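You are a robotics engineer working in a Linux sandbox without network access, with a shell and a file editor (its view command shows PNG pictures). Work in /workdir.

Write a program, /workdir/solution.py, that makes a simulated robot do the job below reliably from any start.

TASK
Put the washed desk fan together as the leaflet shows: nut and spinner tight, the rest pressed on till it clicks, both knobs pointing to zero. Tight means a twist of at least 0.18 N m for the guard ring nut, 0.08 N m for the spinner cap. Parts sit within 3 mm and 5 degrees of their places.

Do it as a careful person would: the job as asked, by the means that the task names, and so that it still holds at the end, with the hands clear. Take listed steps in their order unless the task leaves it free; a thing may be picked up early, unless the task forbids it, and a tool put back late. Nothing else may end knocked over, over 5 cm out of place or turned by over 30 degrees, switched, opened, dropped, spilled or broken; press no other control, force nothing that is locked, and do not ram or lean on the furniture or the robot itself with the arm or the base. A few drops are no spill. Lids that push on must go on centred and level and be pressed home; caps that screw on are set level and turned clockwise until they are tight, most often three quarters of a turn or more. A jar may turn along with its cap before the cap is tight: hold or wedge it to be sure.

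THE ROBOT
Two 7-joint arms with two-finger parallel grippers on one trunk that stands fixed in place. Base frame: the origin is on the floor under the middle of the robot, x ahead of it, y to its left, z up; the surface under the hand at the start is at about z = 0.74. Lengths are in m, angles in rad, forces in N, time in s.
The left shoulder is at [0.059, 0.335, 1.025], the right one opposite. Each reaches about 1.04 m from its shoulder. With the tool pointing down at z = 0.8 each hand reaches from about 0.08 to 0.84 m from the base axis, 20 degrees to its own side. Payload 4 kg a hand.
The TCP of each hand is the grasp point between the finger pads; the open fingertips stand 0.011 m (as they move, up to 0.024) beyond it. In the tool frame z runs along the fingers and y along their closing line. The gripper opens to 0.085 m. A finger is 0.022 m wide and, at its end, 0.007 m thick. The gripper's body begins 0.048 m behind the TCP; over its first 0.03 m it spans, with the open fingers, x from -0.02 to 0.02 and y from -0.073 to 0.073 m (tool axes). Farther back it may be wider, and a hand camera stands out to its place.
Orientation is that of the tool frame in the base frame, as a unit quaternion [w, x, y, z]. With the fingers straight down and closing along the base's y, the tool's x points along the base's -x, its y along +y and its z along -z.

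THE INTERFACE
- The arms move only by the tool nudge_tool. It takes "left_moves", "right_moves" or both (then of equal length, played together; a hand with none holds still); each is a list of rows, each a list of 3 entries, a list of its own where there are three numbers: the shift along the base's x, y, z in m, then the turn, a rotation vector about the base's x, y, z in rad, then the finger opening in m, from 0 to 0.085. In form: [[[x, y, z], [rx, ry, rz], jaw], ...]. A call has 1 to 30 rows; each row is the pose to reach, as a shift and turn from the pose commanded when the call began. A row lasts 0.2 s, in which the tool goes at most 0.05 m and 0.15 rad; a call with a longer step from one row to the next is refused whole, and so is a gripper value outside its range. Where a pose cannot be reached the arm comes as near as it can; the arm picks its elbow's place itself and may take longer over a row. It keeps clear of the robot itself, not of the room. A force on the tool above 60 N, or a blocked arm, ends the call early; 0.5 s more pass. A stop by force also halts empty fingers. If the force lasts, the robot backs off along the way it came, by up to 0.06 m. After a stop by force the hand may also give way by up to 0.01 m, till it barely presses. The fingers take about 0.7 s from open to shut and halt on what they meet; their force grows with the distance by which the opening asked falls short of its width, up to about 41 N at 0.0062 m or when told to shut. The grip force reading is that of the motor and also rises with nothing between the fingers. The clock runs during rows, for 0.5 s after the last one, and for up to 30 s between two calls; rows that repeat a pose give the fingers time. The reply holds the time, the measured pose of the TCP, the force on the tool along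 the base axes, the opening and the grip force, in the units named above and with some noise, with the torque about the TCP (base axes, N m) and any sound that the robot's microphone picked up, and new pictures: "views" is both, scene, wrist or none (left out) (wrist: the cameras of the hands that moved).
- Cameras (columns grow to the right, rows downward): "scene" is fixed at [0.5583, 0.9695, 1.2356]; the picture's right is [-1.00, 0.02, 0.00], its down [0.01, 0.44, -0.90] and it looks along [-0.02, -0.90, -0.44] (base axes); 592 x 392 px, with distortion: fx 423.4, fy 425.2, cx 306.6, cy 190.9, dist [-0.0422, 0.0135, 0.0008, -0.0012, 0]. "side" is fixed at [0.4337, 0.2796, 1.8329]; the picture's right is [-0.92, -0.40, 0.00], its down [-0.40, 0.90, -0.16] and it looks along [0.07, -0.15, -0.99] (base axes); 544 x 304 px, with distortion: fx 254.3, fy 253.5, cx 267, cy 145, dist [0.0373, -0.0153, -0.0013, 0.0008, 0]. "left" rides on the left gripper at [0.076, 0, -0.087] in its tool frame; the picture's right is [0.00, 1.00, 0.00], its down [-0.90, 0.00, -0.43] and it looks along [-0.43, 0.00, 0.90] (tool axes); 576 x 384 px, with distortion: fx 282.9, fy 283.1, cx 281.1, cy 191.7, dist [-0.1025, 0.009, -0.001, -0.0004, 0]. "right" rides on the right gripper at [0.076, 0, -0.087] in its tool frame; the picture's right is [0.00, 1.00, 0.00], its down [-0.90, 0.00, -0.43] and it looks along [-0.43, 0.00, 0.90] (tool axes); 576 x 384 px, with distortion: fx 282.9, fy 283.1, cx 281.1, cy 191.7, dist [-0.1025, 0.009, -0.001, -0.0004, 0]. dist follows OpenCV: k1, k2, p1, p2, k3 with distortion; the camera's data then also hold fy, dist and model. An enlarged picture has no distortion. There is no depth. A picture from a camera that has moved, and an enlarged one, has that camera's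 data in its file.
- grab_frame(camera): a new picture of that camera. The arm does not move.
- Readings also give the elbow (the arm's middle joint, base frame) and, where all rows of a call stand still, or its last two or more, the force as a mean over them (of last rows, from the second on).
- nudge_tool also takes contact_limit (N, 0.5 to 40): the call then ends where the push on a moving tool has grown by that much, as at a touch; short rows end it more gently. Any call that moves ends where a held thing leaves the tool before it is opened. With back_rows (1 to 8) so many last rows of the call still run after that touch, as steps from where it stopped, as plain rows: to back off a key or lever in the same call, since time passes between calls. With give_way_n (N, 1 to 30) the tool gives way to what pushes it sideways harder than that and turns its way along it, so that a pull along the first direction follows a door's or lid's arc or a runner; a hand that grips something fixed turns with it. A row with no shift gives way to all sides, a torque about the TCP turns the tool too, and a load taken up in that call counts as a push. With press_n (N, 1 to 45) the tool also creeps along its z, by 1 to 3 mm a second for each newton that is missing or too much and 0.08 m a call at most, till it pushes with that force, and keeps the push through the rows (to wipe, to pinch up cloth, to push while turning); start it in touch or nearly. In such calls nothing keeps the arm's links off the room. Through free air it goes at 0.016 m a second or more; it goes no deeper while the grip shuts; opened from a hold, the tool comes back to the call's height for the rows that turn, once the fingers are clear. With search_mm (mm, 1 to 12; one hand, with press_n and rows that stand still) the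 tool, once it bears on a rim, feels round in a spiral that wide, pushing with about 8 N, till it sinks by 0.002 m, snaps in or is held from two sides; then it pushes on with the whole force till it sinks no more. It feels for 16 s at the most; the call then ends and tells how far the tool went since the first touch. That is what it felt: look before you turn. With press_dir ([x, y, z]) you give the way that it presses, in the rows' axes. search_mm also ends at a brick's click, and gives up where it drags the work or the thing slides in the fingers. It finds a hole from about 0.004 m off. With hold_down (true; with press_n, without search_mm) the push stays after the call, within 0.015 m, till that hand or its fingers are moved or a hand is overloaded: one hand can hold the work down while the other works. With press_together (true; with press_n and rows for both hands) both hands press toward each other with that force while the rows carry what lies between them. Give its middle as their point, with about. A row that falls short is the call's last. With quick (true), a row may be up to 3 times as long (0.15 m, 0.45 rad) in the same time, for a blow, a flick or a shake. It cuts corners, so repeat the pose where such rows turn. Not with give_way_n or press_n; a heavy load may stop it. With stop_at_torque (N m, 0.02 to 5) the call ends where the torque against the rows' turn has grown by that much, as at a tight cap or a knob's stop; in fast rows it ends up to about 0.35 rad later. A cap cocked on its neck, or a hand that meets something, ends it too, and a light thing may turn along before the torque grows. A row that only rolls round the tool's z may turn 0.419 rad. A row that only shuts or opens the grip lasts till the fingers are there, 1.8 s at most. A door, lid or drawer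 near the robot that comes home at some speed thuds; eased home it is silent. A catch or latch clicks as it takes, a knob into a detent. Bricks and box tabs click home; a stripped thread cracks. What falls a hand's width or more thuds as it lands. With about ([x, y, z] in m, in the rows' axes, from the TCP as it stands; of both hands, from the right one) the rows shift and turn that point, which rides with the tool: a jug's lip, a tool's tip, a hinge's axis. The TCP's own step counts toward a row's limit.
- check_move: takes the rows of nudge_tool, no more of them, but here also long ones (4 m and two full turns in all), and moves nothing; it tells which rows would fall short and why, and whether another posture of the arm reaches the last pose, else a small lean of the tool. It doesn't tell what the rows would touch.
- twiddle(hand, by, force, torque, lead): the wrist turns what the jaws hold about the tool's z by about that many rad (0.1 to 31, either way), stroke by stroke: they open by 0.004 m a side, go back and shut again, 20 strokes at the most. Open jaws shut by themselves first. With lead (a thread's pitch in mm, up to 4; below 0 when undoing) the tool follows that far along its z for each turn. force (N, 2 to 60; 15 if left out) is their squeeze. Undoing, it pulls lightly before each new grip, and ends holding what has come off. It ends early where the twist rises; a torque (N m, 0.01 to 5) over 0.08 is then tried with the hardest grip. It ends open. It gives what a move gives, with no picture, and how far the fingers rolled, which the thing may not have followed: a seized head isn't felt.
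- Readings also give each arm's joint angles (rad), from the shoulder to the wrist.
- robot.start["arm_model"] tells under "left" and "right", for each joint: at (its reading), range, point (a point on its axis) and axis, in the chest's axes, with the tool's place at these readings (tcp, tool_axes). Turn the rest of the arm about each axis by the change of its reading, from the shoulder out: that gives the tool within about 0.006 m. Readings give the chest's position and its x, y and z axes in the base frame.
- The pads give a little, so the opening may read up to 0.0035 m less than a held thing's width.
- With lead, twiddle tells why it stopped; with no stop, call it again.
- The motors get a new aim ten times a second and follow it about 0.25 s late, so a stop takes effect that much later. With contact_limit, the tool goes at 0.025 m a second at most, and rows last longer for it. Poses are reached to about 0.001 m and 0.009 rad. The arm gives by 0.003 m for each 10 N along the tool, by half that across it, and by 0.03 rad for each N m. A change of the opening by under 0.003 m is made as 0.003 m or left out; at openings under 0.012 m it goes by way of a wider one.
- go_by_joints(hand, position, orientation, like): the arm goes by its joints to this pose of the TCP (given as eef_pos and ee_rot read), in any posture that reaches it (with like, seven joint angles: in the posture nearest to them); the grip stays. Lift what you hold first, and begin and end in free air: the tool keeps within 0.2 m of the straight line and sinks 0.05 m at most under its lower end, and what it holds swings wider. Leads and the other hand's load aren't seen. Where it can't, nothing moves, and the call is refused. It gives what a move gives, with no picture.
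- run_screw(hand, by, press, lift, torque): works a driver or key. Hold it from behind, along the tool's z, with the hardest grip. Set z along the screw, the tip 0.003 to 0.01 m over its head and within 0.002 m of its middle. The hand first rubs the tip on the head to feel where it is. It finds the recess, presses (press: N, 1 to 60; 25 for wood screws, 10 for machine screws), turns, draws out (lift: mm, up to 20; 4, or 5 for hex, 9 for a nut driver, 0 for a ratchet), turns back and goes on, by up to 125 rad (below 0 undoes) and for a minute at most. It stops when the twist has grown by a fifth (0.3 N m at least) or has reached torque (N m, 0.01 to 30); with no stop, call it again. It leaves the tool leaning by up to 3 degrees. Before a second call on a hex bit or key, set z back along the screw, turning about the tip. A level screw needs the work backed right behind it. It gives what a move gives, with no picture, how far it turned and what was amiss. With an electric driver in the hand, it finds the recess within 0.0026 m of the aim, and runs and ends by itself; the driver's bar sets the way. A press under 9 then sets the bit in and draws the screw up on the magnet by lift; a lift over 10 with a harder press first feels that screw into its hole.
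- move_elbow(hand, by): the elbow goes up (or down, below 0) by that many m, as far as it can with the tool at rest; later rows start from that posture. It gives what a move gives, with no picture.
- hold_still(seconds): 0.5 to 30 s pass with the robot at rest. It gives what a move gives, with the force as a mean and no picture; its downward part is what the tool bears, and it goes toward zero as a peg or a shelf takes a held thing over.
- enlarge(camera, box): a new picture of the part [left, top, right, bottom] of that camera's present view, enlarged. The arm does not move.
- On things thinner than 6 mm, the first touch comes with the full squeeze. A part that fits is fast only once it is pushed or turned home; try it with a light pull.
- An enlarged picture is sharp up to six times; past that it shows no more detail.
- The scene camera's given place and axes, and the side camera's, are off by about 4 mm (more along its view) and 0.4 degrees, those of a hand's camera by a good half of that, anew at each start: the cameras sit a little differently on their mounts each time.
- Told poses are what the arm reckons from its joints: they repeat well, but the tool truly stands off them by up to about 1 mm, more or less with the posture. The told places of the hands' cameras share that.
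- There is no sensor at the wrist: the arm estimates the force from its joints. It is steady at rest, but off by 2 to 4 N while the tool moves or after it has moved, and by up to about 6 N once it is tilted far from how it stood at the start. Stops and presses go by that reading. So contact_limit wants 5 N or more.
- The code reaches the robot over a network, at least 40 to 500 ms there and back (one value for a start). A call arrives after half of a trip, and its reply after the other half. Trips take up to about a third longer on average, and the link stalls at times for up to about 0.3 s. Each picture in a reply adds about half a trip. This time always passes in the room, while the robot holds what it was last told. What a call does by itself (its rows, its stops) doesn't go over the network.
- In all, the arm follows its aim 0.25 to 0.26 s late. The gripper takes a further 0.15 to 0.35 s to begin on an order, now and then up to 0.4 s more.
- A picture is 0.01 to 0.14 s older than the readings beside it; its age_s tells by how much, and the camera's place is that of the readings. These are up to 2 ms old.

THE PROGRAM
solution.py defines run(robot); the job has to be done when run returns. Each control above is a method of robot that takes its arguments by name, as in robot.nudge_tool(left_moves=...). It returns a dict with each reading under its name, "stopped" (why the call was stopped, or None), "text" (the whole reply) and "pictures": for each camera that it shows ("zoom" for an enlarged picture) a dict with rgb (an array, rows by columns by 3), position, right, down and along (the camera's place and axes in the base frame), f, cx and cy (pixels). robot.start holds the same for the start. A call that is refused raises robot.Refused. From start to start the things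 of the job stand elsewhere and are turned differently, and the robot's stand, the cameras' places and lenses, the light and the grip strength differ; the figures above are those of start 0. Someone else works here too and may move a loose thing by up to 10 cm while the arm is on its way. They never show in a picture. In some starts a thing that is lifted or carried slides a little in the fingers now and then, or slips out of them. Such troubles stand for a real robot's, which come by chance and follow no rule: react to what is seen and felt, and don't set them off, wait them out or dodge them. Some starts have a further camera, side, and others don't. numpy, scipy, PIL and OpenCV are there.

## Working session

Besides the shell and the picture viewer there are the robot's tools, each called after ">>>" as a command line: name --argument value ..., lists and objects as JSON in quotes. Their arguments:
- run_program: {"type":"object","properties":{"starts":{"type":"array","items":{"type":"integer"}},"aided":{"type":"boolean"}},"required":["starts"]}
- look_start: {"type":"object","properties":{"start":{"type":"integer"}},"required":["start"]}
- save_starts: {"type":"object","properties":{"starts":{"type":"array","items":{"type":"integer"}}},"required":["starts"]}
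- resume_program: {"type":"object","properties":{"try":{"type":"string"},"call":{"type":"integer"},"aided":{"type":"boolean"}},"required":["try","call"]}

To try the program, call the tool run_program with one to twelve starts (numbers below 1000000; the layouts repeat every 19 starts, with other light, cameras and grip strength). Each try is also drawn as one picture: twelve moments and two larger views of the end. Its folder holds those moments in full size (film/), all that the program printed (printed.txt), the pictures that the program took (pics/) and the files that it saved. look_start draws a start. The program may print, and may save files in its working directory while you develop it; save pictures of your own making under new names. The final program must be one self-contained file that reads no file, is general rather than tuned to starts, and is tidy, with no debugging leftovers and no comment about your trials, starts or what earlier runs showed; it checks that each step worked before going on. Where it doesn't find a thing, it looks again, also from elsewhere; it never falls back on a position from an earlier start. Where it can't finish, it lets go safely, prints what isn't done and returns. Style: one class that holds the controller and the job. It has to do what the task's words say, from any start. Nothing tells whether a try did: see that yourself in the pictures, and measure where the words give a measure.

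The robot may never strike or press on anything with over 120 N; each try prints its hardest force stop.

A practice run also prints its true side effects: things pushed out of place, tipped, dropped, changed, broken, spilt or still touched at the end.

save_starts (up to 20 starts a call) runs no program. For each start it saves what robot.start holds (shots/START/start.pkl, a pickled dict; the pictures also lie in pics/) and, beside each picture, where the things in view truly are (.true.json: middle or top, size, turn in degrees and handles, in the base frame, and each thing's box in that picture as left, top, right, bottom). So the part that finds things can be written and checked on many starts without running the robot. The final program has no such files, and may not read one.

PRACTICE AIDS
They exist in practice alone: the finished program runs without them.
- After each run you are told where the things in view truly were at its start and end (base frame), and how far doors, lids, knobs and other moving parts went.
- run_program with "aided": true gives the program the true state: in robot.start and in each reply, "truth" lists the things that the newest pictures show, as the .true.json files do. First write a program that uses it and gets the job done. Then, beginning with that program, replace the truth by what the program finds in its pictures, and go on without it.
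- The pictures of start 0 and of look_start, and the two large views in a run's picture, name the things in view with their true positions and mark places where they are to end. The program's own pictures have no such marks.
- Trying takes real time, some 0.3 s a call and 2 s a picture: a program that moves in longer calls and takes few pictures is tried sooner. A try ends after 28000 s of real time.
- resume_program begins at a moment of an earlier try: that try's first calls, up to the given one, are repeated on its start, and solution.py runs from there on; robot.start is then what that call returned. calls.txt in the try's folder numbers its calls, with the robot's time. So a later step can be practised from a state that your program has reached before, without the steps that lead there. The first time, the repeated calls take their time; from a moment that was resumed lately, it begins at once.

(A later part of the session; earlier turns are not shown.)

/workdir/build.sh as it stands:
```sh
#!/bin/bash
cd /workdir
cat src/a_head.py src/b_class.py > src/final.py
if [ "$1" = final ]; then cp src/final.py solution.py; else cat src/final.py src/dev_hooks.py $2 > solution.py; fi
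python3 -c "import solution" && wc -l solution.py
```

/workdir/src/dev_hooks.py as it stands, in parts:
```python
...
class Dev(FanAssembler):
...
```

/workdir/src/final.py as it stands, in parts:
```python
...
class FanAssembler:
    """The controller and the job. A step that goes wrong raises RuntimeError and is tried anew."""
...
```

>>> run_program --starts '[91,92,94,95,96,97,98,99,100,102]'

```text
start 91: the program ran to its end; ended at 1146 s after 539 calls; force stops 0; side effects: none; picture: runs/034_start91/film.png
truly, at the start (base frame, m): desk fan base middle [0.711, 0.096, 0.835], turned 170.0 degrees; rear fan guard middle [0.689, 0.393, 0.762], turned -180.0 degrees; fan rotor middle [0.551, -0.124, 0.758], turned -163.0 degrees; speed knob middle [0.557, 0.46, 0.752], turned -102.0 degrees; timer knob middle [0.654, 0.253, 0.752], turned 154.0 degrees; guard ring nut middle [0.531, 0.362, 0.751], turned 26.0 degrees; spinner cap middle [0.516, -0.24, 0.752], turned -93.0 degrees; front fan guard middle [0.688, -0.209, 0.771], turned -93.0 degrees; hub cover middle [0.512, 0.289, 0.753], turned -90.0 degrees; fan drying tray middle [0.629, -0.175, 0.745], turned -93.0 degrees; fan drying tray middle [0.626, 0.359, 0.745], turned -90.0 degrees
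truly, at the end (base frame, m): desk fan base middle [0.631, 0.075, 0.835], turned 166.0 degrees; rear fan guard middle [0.624, 0.045, 0.888], turned 140.0 degrees; fan rotor middle [0.624, 0.046, 0.906], turned -148.0 degrees; speed knob middle [0.685, 0.127, 0.779], turned 167.0 degrees; timer knob middle [0.607, 0.146, 0.779], turned 166.0 degrees; guard ring nut middle [0.624, 0.046, 0.88], turned -21.0 degrees; spinner cap middle [0.624, 0.046, 0.928], turned -60.0 degrees; front fan guard middle [0.624, 0.045, 0.928], turned -68.0 degrees; hub cover middle [0.624, 0.045, 0.957], turned -118.0 degrees; fan drying tray middle [0.626, 0.359, 0.745], turned -90.0 degrees; green toddler t-shirt middle [0.65, 0.669, 0.762], its own corners (two of the hem, then the upper outer ends) [[0.695, 0.613, 0.756], [0.664, 0.616, 0.741], [0.679, 0.673, 0.741], [0.546, 0.616, 0.741]], the middle of its top edge [0.634, 0.704, 0.744], 23% lying open
Trouble: the rear guard does not lie in the fingers as it should.
The fan is assembled.

start 92: the program ran to its end; ended at 1020 s after 470 calls; force stops 0; side effects: none; picture: runs/034_start92/film.png
truly, at the start (base frame, m): desk fan base middle [0.542, 0.13, 0.835], turned 91.0 degrees; rear fan guard middle [0.533, 0.472, 0.762], turned -176.0 degrees; fan rotor middle [0.379, -0.11, 0.758], turned -156.0 degrees; speed knob middle [0.338, 0.469, 0.752], turned -164.0 degrees; timer knob middle [0.507, 0.336, 0.752], turned 135.0 degrees; guard ring nut middle [0.487, 0.258, 0.747], turned -109.0 degrees; spinner cap middle [0.516, -0.065, 0.752], turned -35.0 degrees; front fan guard middle [0.525, -0.18, 0.771], turned -86.0 degrees; hub cover middle [0.362, 0.384, 0.753], turned 88.0 degrees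; fan drying tray middle [0.462, -0.153, 0.745], turned -86.0 degrees; fan drying tray middle [0.472, 0.434, 0.745], turned -86.0 degrees
truly, at the end (base frame, m): desk fan base middle [0.54, 0.129, 0.835], turned 85.0 degrees; rear fan guard middle [0.51, 0.132, 0.888], turned 135.0 degrees; fan rotor middle [0.509, 0.132, 0.906], turned -145.0 degrees; speed knob middle [0.6, 0.084, 0.779], turned 85.0 degrees; timer knob middle [0.607, 0.163, 0.779], turned 85.0 degrees; guard ring nut middle [0.51, 0.132, 0.88], turned 159.0 degrees; spinner cap middle [0.51, 0.132, 0.928], turned -61.0 degrees; front fan guard middle [0.51, 0.132, 0.928], turned -60.0 degrees; hub cover middle [0.51, 0.132, 0.957], turned 60.0 degrees; fan drying tray middle [0.472, 0.434, 0.745], turned -86.0 degrees; green toddler t-shirt middle [0.5, 0.719, 0.762], its own corners (two of the hem, then the upper outer ends) [[0.546, 0.663, 0.756], [0.514, 0.666, 0.741], [0.529, 0.723, 0.741], [0.396, 0.666, 0.741]], the middle of its top edge [0.484, 0.754, 0.744], 23% lying open
The fan is assembled.

start 94: the program ran to its end; ended at 1135 s after 536 calls; force stops 0; side effects: none; picture: runs/034_start94/film.png
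truly, at the start (base frame, m): desk fan base middle [0.701, 0.132, 0.835], turned -105.0 degrees; rear fan guard middle [0.685, 0.383, 0.762], turned 150.0 degrees; fan rotor middle [0.57, -0.118, 0.758], turned -172.0 degrees; speed knob middle [0.532, 0.455, 0.752], turned -65.0 degrees; timer knob middle [0.542, 0.218, 0.748], turned 170.0 degrees; guard ring nut middle [0.536, 0.395, 0.751], turned -98.0 degrees; spinner cap middle [0.49, -0.254, 0.752], turned 88.0 degrees; front fan guard middle [0.691, -0.225, 0.771], turned -102.0 degrees; hub cover middle [0.507, 0.31, 0.753], turned -90.0 degrees; fan drying tray middle [0.638, -0.181, 0.745], turned -102.0 degrees
truly, at the end (base frame, m): desk fan base middle [0.591, 0.053, 0.835], turned -108.0 degrees; rear fan guard middle [0.619, 0.043, 0.888], turned 116.0 degrees; fan rotor middle [0.619, 0.043, 0.906], turned -163.0 degrees; speed knob middle [0.543, 0.111, 0.779], turned -108.0 degrees; timer knob middle [0.518, 0.035, 0.779], turned -108.0 degrees; guard ring nut middle [0.619, 0.043, 0.88], turned -148.0 degrees; spinner cap middle [0.619, 0.043, 0.928], turned 136.0 degrees; front fan guard middle [0.619, 0.043, 0.928], turned -73.0 degrees; hub cover middle [0.619, 0.043, 0.957], turned -119.0 degrees; fan drying tray middle [0.622, 0.38, 0.745], turned -90.0 degrees; green toddler t-shirt middle [0.65, 0.669, 0.762], its own corners (two of the hem, then the upper outer ends) [[0.695, 0.613, 0.756], [0.664, 0.616, 0.741], [0.679, 0.673, 0.741], [0.546, 0.616, 0.741]], the middle of its top edge [0.634, 0.704, 0.744], 23% lying open
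Trouble: the ring nut does not lie in the fingers as it should.
The fan is assembled.

start 95: the program ran to its end; ended at 1336 s after 617 calls; force stops 0; side effects: none; picture: runs/034_start95/film.png
truly, at the start (base frame, m): desk fan base middle [0.715, 0.055, 0.835], turned 89.0 degrees; rear fan guard middle [0.686, 0.425, 0.762], turned 179.0 degrees; fan rotor middle [0.544, -0.148, 0.758], turned -164.0 degrees; speed knob middle [0.524, 0.495, 0.752], turned -175.0 degrees; timer knob middle [0.532, 0.399, 0.752], turned -126.0 degrees; guard ring nut middle [0.702, 0.297, 0.751], turned -143.0 degrees; spinner cap middle [0.548, -0.276, 0.752], turned -27.0 degrees; front fan guard middle [0.68, -0.236, 0.771], turned -94.0 degrees; hub cover middle [0.507, 0.324, 0.753], turned -91.0 degrees; fan drying tray middle [0.621, -0.201, 0.745], turned -94.0 degrees; fan drying tray middle [0.622, 0.393, 0.745], turned -91.0 degrees
truly, at the end (base frame, m): desk fan base middle [0.622, 0.082, 0.835], turned 85.0 degrees; rear fan guard middle [0.591, 0.084, 0.888], turned 115.0 degrees; fan rotor middle [0.592, 0.085, 0.906], turned -153.0 degrees; speed knob middle [0.682, 0.036, 0.779], turned 85.0 degrees; timer knob middle [0.689, 0.116, 0.779], turned 87.0 degrees; guard ring nut middle [0.592, 0.084, 0.88], turned -112.0 degrees; spinner cap middle [0.592, 0.084, 0.928], turned 6.0 degrees; front fan guard middle [0.591, 0.084, 0.928], turned -67.0 degrees; hub cover middle [0.591, 0.084, 0.957], turned -128.0 degrees; fan drying tray middle [0.622, 0.393, 0.745], turned -91.0 degrees; green toddler t-shirt middle [0.65, 0.669, 0.762], its own corners (two of the hem, then the upper outer ends) [[0.695, 0.613, 0.756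], [0.664, 0.616, 0.741], [0.679, 0.673, 0.741], [0.546, 0.616, 0.741]], the middle of its top edge [0.634, 0.704, 0.744], 23% lying open
truly, parts that move: red gift box right front ear turns from 90 (shut) to 0 (open) degrees: -0 at the start, -0 to -0 on the way, -0 at the end; red gift box right inner wall turns from 90 (shut) to 0 (open) degrees: 0 at the start, 0 to 0 on the way, 0 at the end; red gift box right outer wall turns from 90 (shut) to 0 (open) degrees: -0 at the start, -0 to -0 on the way, -0 at the end
Trouble: the rear guard slipped out of the fingers.
Trouble: the rear guard slipped out of the fingers.
The fan is assembled.

start 96: the program ran to its end; ended at 1030 s after 464 calls; force stops 0; side effects: none; picture: runs/034_start96/film.png
truly, at the start (base frame, m): desk fan base middle [0.543, 0.161, 0.835], turned -168.0 degrees; rear fan guard middle [0.585, 0.463, 0.762], turned 180.0 degrees; fan rotor middle [0.443, -0.09, 0.758], turned -156.0 degrees; speed knob middle [0.467, 0.539, 0.752], turned -16.0 degrees; timer knob middle [0.425, 0.357, 0.752], turned -171.0 degrees; guard ring nut middle [0.553, 0.333, 0.751], turned -89.0 degrees; spinner cap middle [0.417, -0.229, 0.752], turned 51.0 degrees; front fan guard middle [0.589, -0.157, 0.771], turned -86.0 degrees; hub cover middle [0.389, 0.515, 0.753], turned 94.0 degrees; fan drying tray middle [0.522, 0.43, 0.745], turned -90.0 degrees; fan drying tray middle [0.526, -0.131, 0.745], turned -86.0 degrees; green toddler t-shirt middle [0.55, 0.719, 0.762], its own corners (two of the hem, then the upper outer ends) [[0.596, 0.663, 0.756], [0.564, 0.666, 0.741], [0.579, 0.723, 0.741], [0.446, 0.666, 0.741]], the middle of its top edge [0.534, 0.754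, 0.744], 23% lying open
truly, at the end (base frame, m): desk fan base middle [0.544, 0.16, 0.835], turned -170.0 degrees; rear fan guard middle [0.549, 0.131, 0.888], turned 136.0 degrees; fan rotor middle [0.549, 0.131, 0.906], turned -142.0 degrees; speed knob middle [0.571, 0.23, 0.779], turned -170.0 degrees; timer knob middle [0.493, 0.216, 0.779], turned -170.0 degrees; guard ring nut middle [0.549, 0.131, 0.88], turned 160.0 degrees; spinner cap middle [0.549, 0.131, 0.928], turned 84.0 degrees; front fan guard middle [0.549, 0.131, 0.928], turned -57.0 degrees; hub cover middle [0.549, 0.131, 0.957], turned 37.0 degrees; fan drying tray middle [0.522, 0.43, 0.745], turned -90.0 degrees; green toddler t-shirt middle [0.55, 0.719, 0.762], its own corners (two of the hem, then the upper outer ends) [[0.596, 0.663, 0.756], [0.564, 0.666, 0.741], [0.579, 0.723, 0.741], [0.446, 0.666, 0.741]], the middle of its top edge [0.534, 0.754, 0.744], 23% lying open
The fan is assembled.

start 97: the program ran to its end; ended at 1026 s after 485 calls; force stops 0; side effects: none; picture: runs/034_start97/film.png
truly, at the start (base frame, m): desk fan base middle [0.725, 0.142, 0.835], turned -111.0 degrees; rear fan guard middle [0.735, 0.466, 0.762], turned -178.0 degrees; fan rotor middle [0.583, -0.118, 0.758], turned -160.0 degrees; speed knob middle [0.608, 0.498, 0.752], turned -80.0 degrees; timer knob middle [0.614, 0.35, 0.752], turned -11.0 degrees; guard ring nut middle [0.75, 0.332, 0.751], turned -60.0 degrees; spinner cap middle [0.552, -0.27, 0.752], turned 116.0 degrees; front fan guard middle [0.724, -0.198, 0.771], turned -90.0 degrees; hub cover middle [0.539, 0.321, 0.753], turned 97.0 degrees; fan drying tray middle [0.663, -0.167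, 0.745], turned -90.0 degrees; fan drying tray middle [0.673, 0.431, 0.745], turned -88.0 degrees
truly, at the end (base frame, m): desk fan base middle [0.618, 0.08, 0.835], turned -113.0 degrees; rear fan guard middle [0.646, 0.068, 0.888], turned 153.0 degrees; fan rotor middle [0.646, 0.068, 0.906], turned -147.0 degrees; speed knob middle [0.575, 0.142, 0.779], turned -112.0 degrees; timer knob middle [0.544, 0.068, 0.779], turned -113.0 degrees; guard ring nut middle [0.646, 0.069, 0.88], turned -168.0 degrees; spinner cap middle [0.646, 0.069, 0.928], turned 71.0 degrees; front fan guard middle [0.646, 0.068, 0.928], turned -66.0 degrees; hub cover middle [0.646, 0.068, 0.957], turned 71.0 degrees; fan drying tray middle [0.673, 0.431, 0.745], turned -88.0 degrees
The fan is assembled.

start 98: the program ran to its end; ended at 978 s after 483 calls; force stops 0; side effects: none; picture: runs/034_start98/film.png
truly, at the start (base frame, m): desk fan base middle [0.673, 0.01, 0.835], turned 103.0 degrees; rear fan guard middle [0.687, 0.293, 0.762], turned 179.0 degrees; fan rotor middle [0.545, -0.24, 0.758], turned -170.0 degrees; speed knob middle [0.491, 0.247, 0.752], turned 87.0 degrees; timer knob middle [0.687, 0.158, 0.752], turned 155.0 degrees; guard ring nut middle [0.577, 0.187, 0.751], turned -91.0 degrees; spinner cap middle [0.527, -0.387, 0.752], turned 139.0 degrees; front fan guard middle [0.671, -0.342, 0.771], turned -100.0 degrees; hub cover middle [0.507, 0.193, 0.753], turned -91.0 degrees; fan drying tray middle [0.616, -0.301, 0.745], turned -100.0 degrees; fan drying tray middle [0.623, 0.261, 0.745], turned -91.0 degrees
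truly, at the end (base frame, m): desk fan base middle [0.591, 0.018, 0.835], turned 100.0 degrees; rear fan guard middle [0.562, 0.012, 0.888], turned 146.0 degrees; fan rotor middle [0.562, 0.013, 0.906], turned -142.0 degrees; speed knob middle [0.661, -0.01, 0.779], turned 101.0 degrees; timer knob middle [0.647, 0.069, 0.779], turned 101.0 degrees; guard ring nut middle [0.562, 0.013, 0.88], turned -128.0 degrees; spinner cap middle [0.562, 0.013, 0.928], turned 113.0 degrees; front fan guard middle [0.562, 0.012, 0.928], turned -74.0 degrees; hub cover middle [0.562, 0.012, 0.957], turned -106.0 degrees; green toddler t-shirt middle [0.65, 0.569, 0.762], its own corners (two of the hem, then the upper outer ends) [[0.695, 0.513, 0.756], [0.664, 0.516, 0.741], [0.678, 0.573, 0.741], [0.546, 0.516, 0.741]], the middle of its top edge [0.634, 0.604, 0.744], 23% lying open; fan drying tray middle [0.616, -0.301, 0.745], turned -100.0 degrees; fan drying tray middle [0.623, 0.261, 0.745], turned -91.0 degrees
The fan is assembled.

start 99: the program ran to its end; ended at 1107 s after 475 calls; force stops 0; side effects: none; picture: runs/034_start99/film.png
truly, at the start (base frame, m): desk fan base middle [0.604, 0.082, 0.835], turned -89.0 degrees; rear fan guard middle [0.633, 0.422, 0.762], turned -178.0 degrees; fan rotor middle [0.503, -0.154, 0.758], turned -162.0 degrees; speed knob middle [0.438, 0.372, 0.752], turned -2.0 degrees; timer knob middle [0.548, 0.216, 0.748], turned 87.0 degrees; guard ring nut middle [0.529, 0.31, 0.751], turned -88.0 degrees; spinner cap middle [0.473, -0.313, 0.752], turned -108.0 degrees; front fan guard middle [0.642, -0.236, 0.771], turned -92.0 degrees; hub cover middle [0.509, 0.484, 0.753], turned 105.0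 degrees; fan drying tray middle [0.571, 0.386, 0.745], turned -88.0 degrees; fan drying tray middle [0.582, -0.204, 0.745], turned -92.0 degrees
truly, at the end (base frame, m): desk fan base middle [0.605, 0.082, 0.835], turned -91.0 degrees; rear fan guard middle [0.634, 0.081, 0.888], turned 155.0 degrees; fan rotor middle [0.635, 0.082, 0.906], turned -148.0 degrees; speed knob middle [0.541, 0.122, 0.779], turned -90.0 degrees; timer knob middle [0.541, 0.042, 0.779], turned -91.0 degrees; guard ring nut middle [0.635, 0.081, 0.88], turned -118.0 degrees; spinner cap middle [0.635, 0.081, 0.928], turned -164.0 degrees; front fan guard middle [0.634, 0.081, 0.928], turned -63.0 degrees; hub cover middle [0.634, 0.081, 0.957], turned 55.0 degrees; fan drying tray middle [0.571, 0.386, 0.745], turned -88.0 degrees; green toddler t-shirt middle [0.599, 0.67, 0.762], its own corners (two of the hem, then the upper outer ends) [[0.645, 0.614, 0.756], [0.613, 0.617, 0.741], [0.628, 0.673, 0.741], [0.496, 0.616, 0.741]], the middle of its top edge [0.584, 0.704, 0.744], 23% lying open; fan drying tray middle [0.582, -0.204, 0.745], turned -92.0 degrees
The fan is assembled.

start 100: the program ran to its end; ended at 956 s after 468 calls; force stops 0; side effects: none; picture: runs/034_start100/film.png
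truly, at the start (base frame, m): desk fan base middle [0.588, -0.043, 0.835], turned -84.0 degrees; rear fan guard middle [0.635, 0.313, 0.762], turned 180.0 degrees; fan rotor middle [0.496, -0.23, 0.758], turned -160.0 degrees; speed knob middle [0.503, 0.375, 0.752], turned -111.0 degrees; timer knob middle [0.671, 0.09, 0.748], turned 91.0 degrees; guard ring nut middle [0.554, 0.187, 0.751], turned -137.0 degrees; spinner cap middle [0.443, -0.389, 0.752], turned -174.0 degrees; front fan guard middle [0.638, -0.308, 0.771], turned -90.0 degrees; hub cover middle [0.457, 0.21, 0.753], turned -90.0 degrees; fan drying tray middle [0.572, 0.28, 0.745], turned -90.0 degrees; fan drying tray middle [0.577, -0.277, 0.745], turned -90.0 degrees
truly, at the end (base frame, m): desk fan base middle [0.589, -0.043, 0.835], turned -83.0 degrees; rear fan guard middle [0.62, -0.039, 0.888], turned 167.0 degrees; fan rotor middle [0.619, -0.039, 0.906], turned -145.0 degrees; speed knob middle [0.521, -0.01, 0.779], turned -82.0 degrees; timer knob middle [0.53, -0.09, 0.779], turned -83.0 degrees; spinner cap middle [0.619, -0.039, 0.928], turned -124.0 degrees; front fan guard middle [0.62, -0.039, 0.928], turned -61.0 degrees; hub cover middle [0.62, -0.039, 0.957], turned -110.0 degrees; green toddler t-shirt middle [0.6, 0.569, 0.762], its own corners (two of the hem, then the upper outer ends) [[0.645, 0.513, 0.756], [0.614, 0.516, 0.741], [0.628, 0.573, 0.741], [0.496, 0.516, 0.741]], the middle of its top edge [0.584, 0.604, 0.744], 23% lying open; fan drying tray middle [0.572, 0.28, 0.745], turned -90.0 degrees; fan drying tray middle [0.577, -0.277, 0.745], turned -90.0 degrees
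The fan is assembled.

start 102: the program ran to its end; ended at 1133 s after 512 calls; force stops 0; side effects: none; picture: runs/034_start102/film.png
truly, at the start (base frame, m): desk fan base middle [0.646, -0.004, 0.835], turned 39.0 degrees; rear fan guard middle [0.637, 0.351, 0.762], turned 177.0 degrees; fan rotor middle [0.493, -0.255, 0.758], turned -156.0 degrees; speed knob middle [0.481, 0.396, 0.752], turned -151.0 degrees; timer knob middle [0.599, 0.212, 0.752], turned 151.0 degrees; guard ring nut middle [0.531, 0.219, 0.751], turned -89.0 degrees; spinner cap middle [0.471, -0.375, 0.752], turned -86.0 degrees; front fan guard middle [0.639, -0.325, 0.771], turned -86.0 degrees; hub cover middle [0.438, 0.291, 0.753], turned 93.0 degrees; fan drying tray middle [0.576, -0.298, 0.745], turned -86.0 degrees; fan drying tray middle [0.575, 0.294, 0.745], turned -89.0 degrees
truly, at the end (base frame, m): desk fan base middle [0.585, 0.016, 0.835], turned 39.0 degrees; rear fan guard middle [0.566, 0.04, 0.888], turned 149.0 degrees; fan rotor middle [0.566, 0.039, 0.906], turned -122.0 degrees; speed knob middle [0.595, -0.059, 0.779], turned 39.0 degrees; timer knob middle [0.657, -0.008, 0.779], turned 40.0 degrees; guard ring nut middle [0.566, 0.039, 0.88], turned -112.0 degrees; spinner cap middle [0.566, 0.039, 0.928], turned -37.0 degrees; front fan guard middle [0.566, 0.04, 0.928], turned -57.0 degrees; hub cover middle [0.566, 0.04, 0.957], turned 65.0 degrees; green toddler t-shirt middle [0.6, 0.569, 0.762], its own corners (two of the hem, then the upper outer ends) [[0.645, 0.513, 0.756], [0.614, 0.516, 0.741], [0.628, 0.573, 0.741], [0.496, 0.516, 0.741]], the middle of its top edge [0.584, 0.604, 0.744], 23% lying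 open; fan drying tray middle [0.576, -0.298, 0.745], turned -86.0 degrees; fan drying tray middle [0.575, 0.294, 0.745], turned -89.0 degrees
Trouble: the fingers did not close on the speed knob.
The fan is assembled.
```

```bash
cd /workdir; ls runs/034_start95 | head; ls runs/034_start95/pics | wc -l; grep -n -i "left the tool\|stopp" runs/034_start95/calls.txt | cut -c1-260 | head -20; sed -n 1,5p runs/034_start95/calls.txt | cut -c1-260; ls runs/034_start91/pics | tr '\n' ' ' | cut -c1-3000
```

```text
calls.txt
film
film.png
pics
printed.txt
solution.py
270
1 5.0 s nudge_tool
2 6.8 s nudge_tool
3 7.9 s nudge_tool
4 9.3 s nudge_tool
5 14.3 s nudge_tool
000_left.json 000_left.png 000_right.json 000_right.png 000_scene.json 000_scene.png 000_side.json 000_side.png 014_right.json 014_right.png 016_right.json 016_right.png 019_right.json 019_right.png 026_left.json 026_left.png 028_left.json 028_left.png 032_left.json 032_left.png 036_zoom.json 036_zoom.png 037_zoom.json 037_zoom.png 040_left.json 040_left.png 041_zoom.json 041_zoom.png 046_zoom.json 046_zoom.png 048_zoom.json 048_zoom.png 052_zoom.json 052_zoom.png 056_zoom.json 056_zoom.png 060_zoom.json 060_zoom.png 062_zoom.json 062_zoom.png 068_right.json 068_right.png 069_zoom.json 069_zoom.png 074_zoom.json 074_zoom.png 076_zoom.json 076_zoom.png 080_zoom.json 080_zoom.png 084_zoom.json 084_zoom.png 087_zoom.json 087_zoom.png 089_zoom.json 089_zoom.png 096_left.json 096_left.png 099_zoom.json 099_zoom.png 100_zoom.json 100_zoom.png 106_zoom.json 106_zoom.png 124_left.json 124_left.png 127_zoom.json 127_zoom.png 128_zoom.json 128_zoom.png 134_left.json 134_left.png 135_zoom.json 135_zoom.png 139_zoom.json 139_zoom.png 148_zoom.json 148_zoom.png 151_zoom.json 151_zoom.png 156_zoom.json 156_zoom.png 166_zoom.json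 166_zoom.png 168_zoom.json 168_zoom.png 184_zoom.json 184_zoom.png 187_left.json 187_left.png 188_zoom.json 188_zoom.png 191_zoom.json 191_zoom.png 200_zoom.json 200_zoom.png 203_zoom.json 203_zoom.png 208_zoom.json 208_zoom.png 218_zoom.json 218_zoom.png 223_zoom.json 223_zoom.png 238_zoom.json 238_zoom.png 244_left.json 244_left.png 245_zoom.json 245_zoom.png 248_zoom.json 248_zoom.png 257_zoom.json 257_zoom.png 260_zoom.json 260_zoom.png 263_zoom.json 263_zoom.png 273_left.json 273_left.png 276_left.json 276_left.png 278_left.json 278_left.png 281_zoom.json 281_zoom.png 283_zoom.json 283_zoom.png 286_zoom.json 286_zoom.png 293_left.json 293_left.png 296_zoom.json 296_zoom.png 297_zoom.json 297_zoom.png 303_left.json 303_left.png 304_zoom.json 304_zoom.png 307_zoom.json 307_zoom.png 315_zoom.json 315_zoom.png 318_zoom.json 318_zoom.png 322_zoom.json 322_zoom.png 331_zoom.json 331_zoom.png 336_left.json 336_left.png 337_zoom.json 337_zoom.png 341_zoom.json 341_zoom.png 349_zoom.json 349_zoom.png 352_zoom.json 352_zoom.png 355_zoom.json 355_zoom.png 365_zoom.json 365_zoom.png 375_zoom.json 375_zoom.png 385_zoom.json 385_zoom.png 395_zoom.json 395_zoom.png 416_zoom.json 416_zoom.png 421_right.json 421_right.png 422_zoom.json 422_zoom.png 425_zoom.json 425_zoom.png 433_zoom.json 433_zoom.png 436_zoom.json 436_zoom.png 439_zoom.json 439_zoom.png 448_zoom.json 448_zoom.png 451_right.json 451_right.png 452_zoom.json 452_zoom.png 455_zoom.json 455_zoom.png 464_zoom.json 464_zoom.png 467_zoom.json 467_zoom.png 470_zoom.json 470_zoom.png 481_zoom.json 481_zoom.png 491_zoom.json 491_zoom.png 501_zoom.json 501_zoom.png 506_right.json 506_right.png 507_zoom.json 507_zoom.png 510_zoom.json 510_zoom.png 518_zoom.json 518_zoom.png 521_zoom.json 521_zoom.png 524_zoom.json 524_zoom.png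 536_zoom.json 536_zoom.png 551_zoom.json 551_zoom.png 554_left.jso
```

View /workdir/runs/034_start95/film.png

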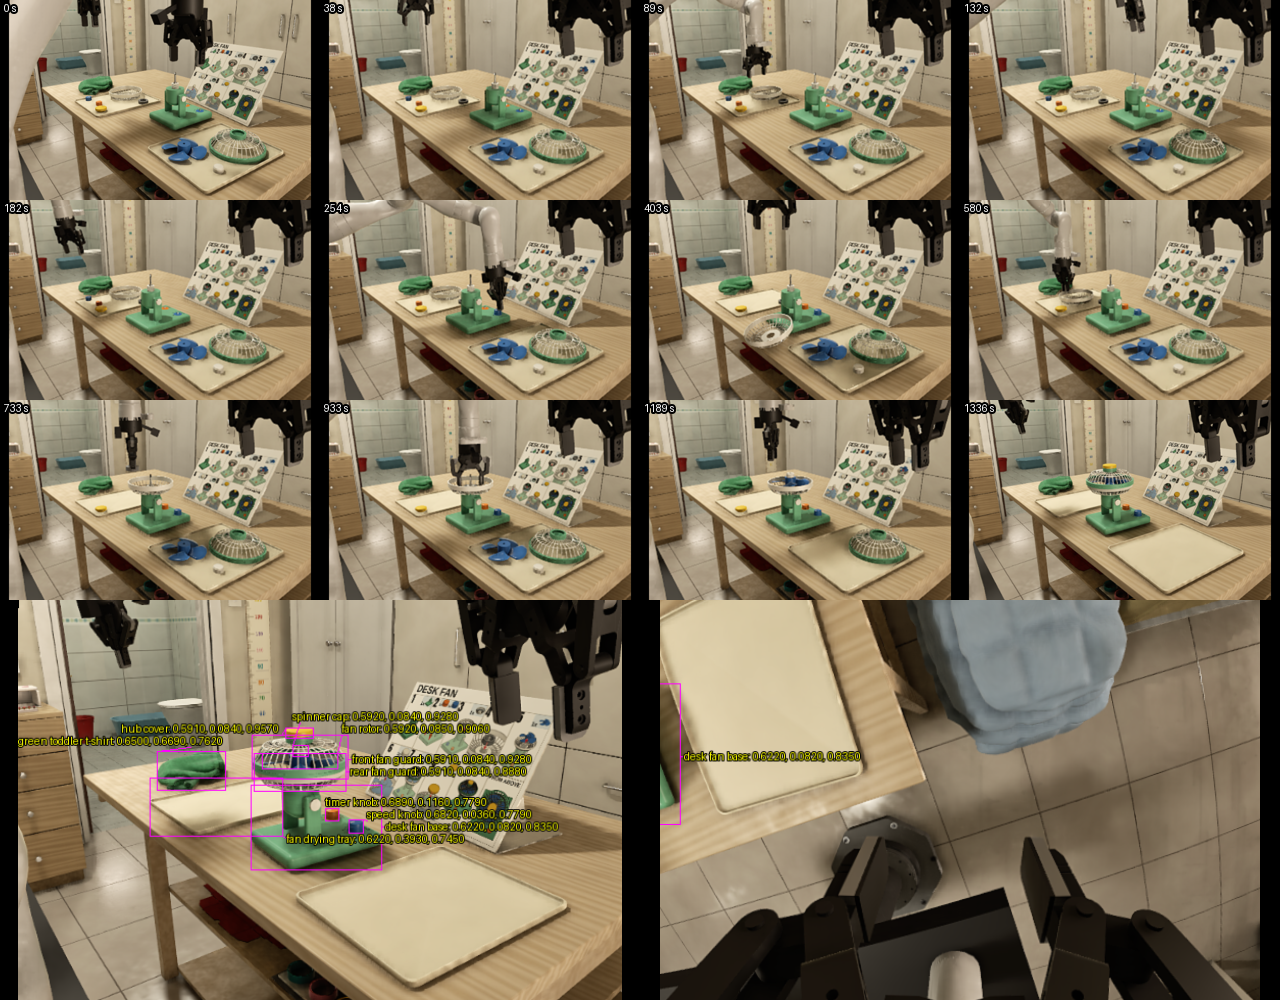

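```bash
cd /workdir && cat > dev/x_upto_nut.py <<'EOF'

_missing = FanAssembler.missing
Dev.missing = lambda s: [n for n in _missing(s) if n in ('speed knob', 'timer knob', 'rear guard', 'ring nut')]
Dev.screw = lambda s, name: None
EOF
./build.sh x dev/x_upto_nut.py
```

```text
1555 solution.py
```

>>> run_program --starts '[95,91,94]' --aided true

```text
start 95: the program ran to its end; ended at 491 s after 309 calls; force stops 0; side effects: none; picture: runs/035_start95/film.png
truly, at the start (base frame, m): desk fan base middle [0.715, 0.055, 0.835], turned 89.0 degrees; rear fan guard middle [0.686, 0.425, 0.762], turned 179.0 degrees; fan rotor middle [0.544, -0.148, 0.758], turned -164.0 degrees; speed knob middle [0.524, 0.495, 0.752], turned -175.0 degrees; timer knob middle [0.532, 0.399, 0.752], turned -126.0 degrees; guard ring nut middle [0.702, 0.297, 0.751], turned -143.0 degrees; spinner cap middle [0.548, -0.276, 0.752], turned -27.0 degrees; front fan guard middle [0.68, -0.236, 0.771], turned -94.0 degrees; hub cover middle [0.507, 0.324, 0.753], turned -91.0 degrees; fan drying tray middle [0.621, -0.201, 0.745], turned -94.0 degrees; fan drying tray middle [0.622, 0.393, 0.745], turned -91.0 degrees
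truly, at the end (base frame, m): desk fan base middle [0.623, 0.085, 0.835], turned 89.0 degrees; rear fan guard middle [0.594, 0.085, 0.888], turned 151.0 degrees; fan rotor middle [0.544, -0.148, 0.758], turned -164.0 degrees; speed knob middle [0.686, 0.044, 0.779], turned 89.0 degrees; timer knob middle [0.687, 0.124, 0.779], turned 90.0 degrees; guard ring nut middle [0.593, 0.085, 0.886], turned -161.0 degrees; spinner cap middle [0.548, -0.276, 0.752], turned -27.0 degrees; front fan guard middle [0.68, -0.236, 0.771], turned -94.0 degrees; hub cover middle [0.507, 0.324, 0.753], turned -91.0 degrees; fan drying tray middle [0.622, 0.393, 0.745], turned -91.0 degrees; green toddler t-shirt middle [0.65, 0.669, 0.762], its own corners (two of the hem, then the upper outer ends) [[0.695, 0.613, 0.756], [0.664, 0.616, 0.741], [0.679, 0.673, 0.741], [0.546, 0.616, 0.741]], the middle of its top edge [0.634, 0.704, 0.744], 23% lying open
truly, parts that move: red gift box right front ear turns from 90 (shut) to 0 (open) degrees: -0 at the start, -0 to -0 on the way, -0 at the end; red gift box right inner wall turns from 90 (shut) to 0 (open) degrees: 0 at the start, 0 to 0 on the way, 0 at the end; red gift box right outer wall turns from 90 (shut) to 0 (open) degrees: -0 at the start, -0 to -0 on the way, -0 at the end
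Trouble: the fingers did not close on the ring nut.
The fan is assembled.

start 91: the program ran to its end; ended at 2051 s after 836 calls; force stops 5, the hardest at 63 N; side effects: none; picture: runs/035_start91/film.png
truly, at the start (base frame, m): desk fan base middle [0.711, 0.096, 0.835], turned 170.0 degrees; rear fan guard middle [0.689, 0.393, 0.762], turned -180.0 degrees; fan rotor middle [0.551, -0.124, 0.758], turned -163.0 degrees; speed knob middle [0.557, 0.46, 0.752], turned -102.0 degrees; timer knob middle [0.654, 0.253, 0.752], turned 154.0 degrees; guard ring nut middle [0.531, 0.362, 0.751], turned 26.0 degrees; spinner cap middle [0.516, -0.24, 0.752], turned -93.0 degrees; front fan guard middle [0.688, -0.209, 0.771], turned -93.0 degrees; hub cover middle [0.512, 0.289, 0.753], turned -90.0 degrees; fan drying tray middle [0.629, -0.175, 0.745], turned -93.0 degrees; fan drying tray middle [0.626, 0.359, 0.745], turned -90.0 degrees
truly, at the end (base frame, m): desk fan base middle [0.632, 0.076, 0.835], turned 169.0 degrees; rear fan guard middle [0.689, 0.393, 0.762], turned -180.0 degrees; fan rotor middle [0.551, -0.124, 0.758], turned -163.0 degrees; speed knob middle [0.642, 0.076, 0.778], turned 175.0 degrees; timer knob middle [0.654, 0.253, 0.752], turned 154.0 degrees; guard ring nut middle [0.531, 0.362, 0.751], turned 26.0 degrees; spinner cap middle [0.516, -0.24, 0.752], turned -93.0 degrees; front fan guard middle [0.688, -0.209, 0.771], turned -93.0 degrees; hub cover middle [0.512, 0.289, 0.753], turned -90.0 degrees; fan drying tray middle [0.626, 0.359, 0.745], turned -90.0 degrees; green toddler t-shirt middle [0.65, 0.669, 0.762], its own corners (two of the hem, then the upper outer ends) [[0.695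, 0.613, 0.756], [0.664, 0.616, 0.741], [0.679, 0.673, 0.741], [0.546, 0.616, 0.741]], the middle of its top edge [0.634, 0.704, 0.744], 23% lying open
Trouble: the speed knob slipped out of the fingers.
Trouble: the left hand was stopped: stopped in row 7 (left hand): the force on the tool passed its limit at 60 N (the readings are from after the stop); the commanded pose is now the measured one.
Trouble: the left hand was stopped: stopped in row 8 (left hand): the force on the tool passed its limit at 61 N (the readings are from after the stop); the commanded pose is now the measured one.
Trouble: the speed knob is nowhere to be seen.
Trouble: the fingers did not close on the speed knob.
Trouble: the left hand was stopped: stopped in row 8 (left hand): the force on the tool passed its limit at 62 N (the readings are from after the stop); the commanded pose is now the measured one.
Trouble: the left hand was stopped: stopped in row 8 (left hand): the force on the tool passed its limit at 62 N (the readings are from after the stop); the commanded pose is now the measured one.
Trouble: the left hand was stopped: stopped in row 8 (left hand): the force on the tool passed its limit at 63 N (the readings are from after the stop); the commanded pose is now the measured one.
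Trouble: the speed knob is nowhere to be seen.
Trouble: the speed knob is nowhere to be seen.
Giving up: too much went wrong.
Not done: speed knob, timer knob, rear guard, ring nut.

start 94: the program ran to its end; ended at 443 s after 272 calls; force stops 0; side effects: none; picture: runs/035_start94/film.png
truly, at the start (base frame, m): desk fan base middle [0.701, 0.132, 0.835], turned -105.0 degrees; rear fan guard middle [0.685, 0.383, 0.762], turned 150.0 degrees; fan rotor middle [0.57, -0.118, 0.758], turned -172.0 degrees; speed knob middle [0.532, 0.455, 0.752], turned -65.0 degrees; timer knob middle [0.542, 0.218, 0.748], turned 170.0 degrees; guard ring nut middle [0.536, 0.395, 0.751], turned -98.0 degrees; spinner cap middle [0.49, -0.254, 0.752], turned 88.0 degrees; front fan guard middle [0.691, -0.225, 0.771], turned -102.0 degrees; hub cover middle [0.507, 0.31, 0.753], turned -90.0 degrees; fan drying tray middle [0.638, -0.181, 0.745], turned -102.0 degrees
truly, at the end (base frame, m): desk fan base middle [0.595, 0.061, 0.835], turned -104.0 degrees; rear fan guard middle [0.623, 0.054, 0.888], turned 120.0 degrees; fan rotor middle [0.57, -0.118, 0.758], turned -172.0 degrees; speed knob middle [0.543, 0.116, 0.779], turned -102.0 degrees; timer knob middle [0.523, 0.038, 0.779], turned -103.0 degrees; guard ring nut middle [0.624, 0.053, 0.886], turned -127.0 degrees; spinner cap middle [0.49, -0.254, 0.752], turned 88.0 degrees; front fan guard middle [0.691, -0.225, 0.771], turned -102.0 degrees; hub cover middle [0.507, 0.31, 0.753], turned -90.0 degrees; fan drying tray middle [0.622, 0.38, 0.745], turned -90.0 degrees; green toddler t-shirt middle [0.65, 0.669, 0.762], its own corners (two of the hem, then the upper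 outer ends) [[0.695, 0.613, 0.756], [0.664, 0.616, 0.741], [0.679, 0.673, 0.741], [0.546, 0.616, 0.741]], the middle of its top edge [0.634, 0.704, 0.744], 23% lying open
The fan is assembled.
```

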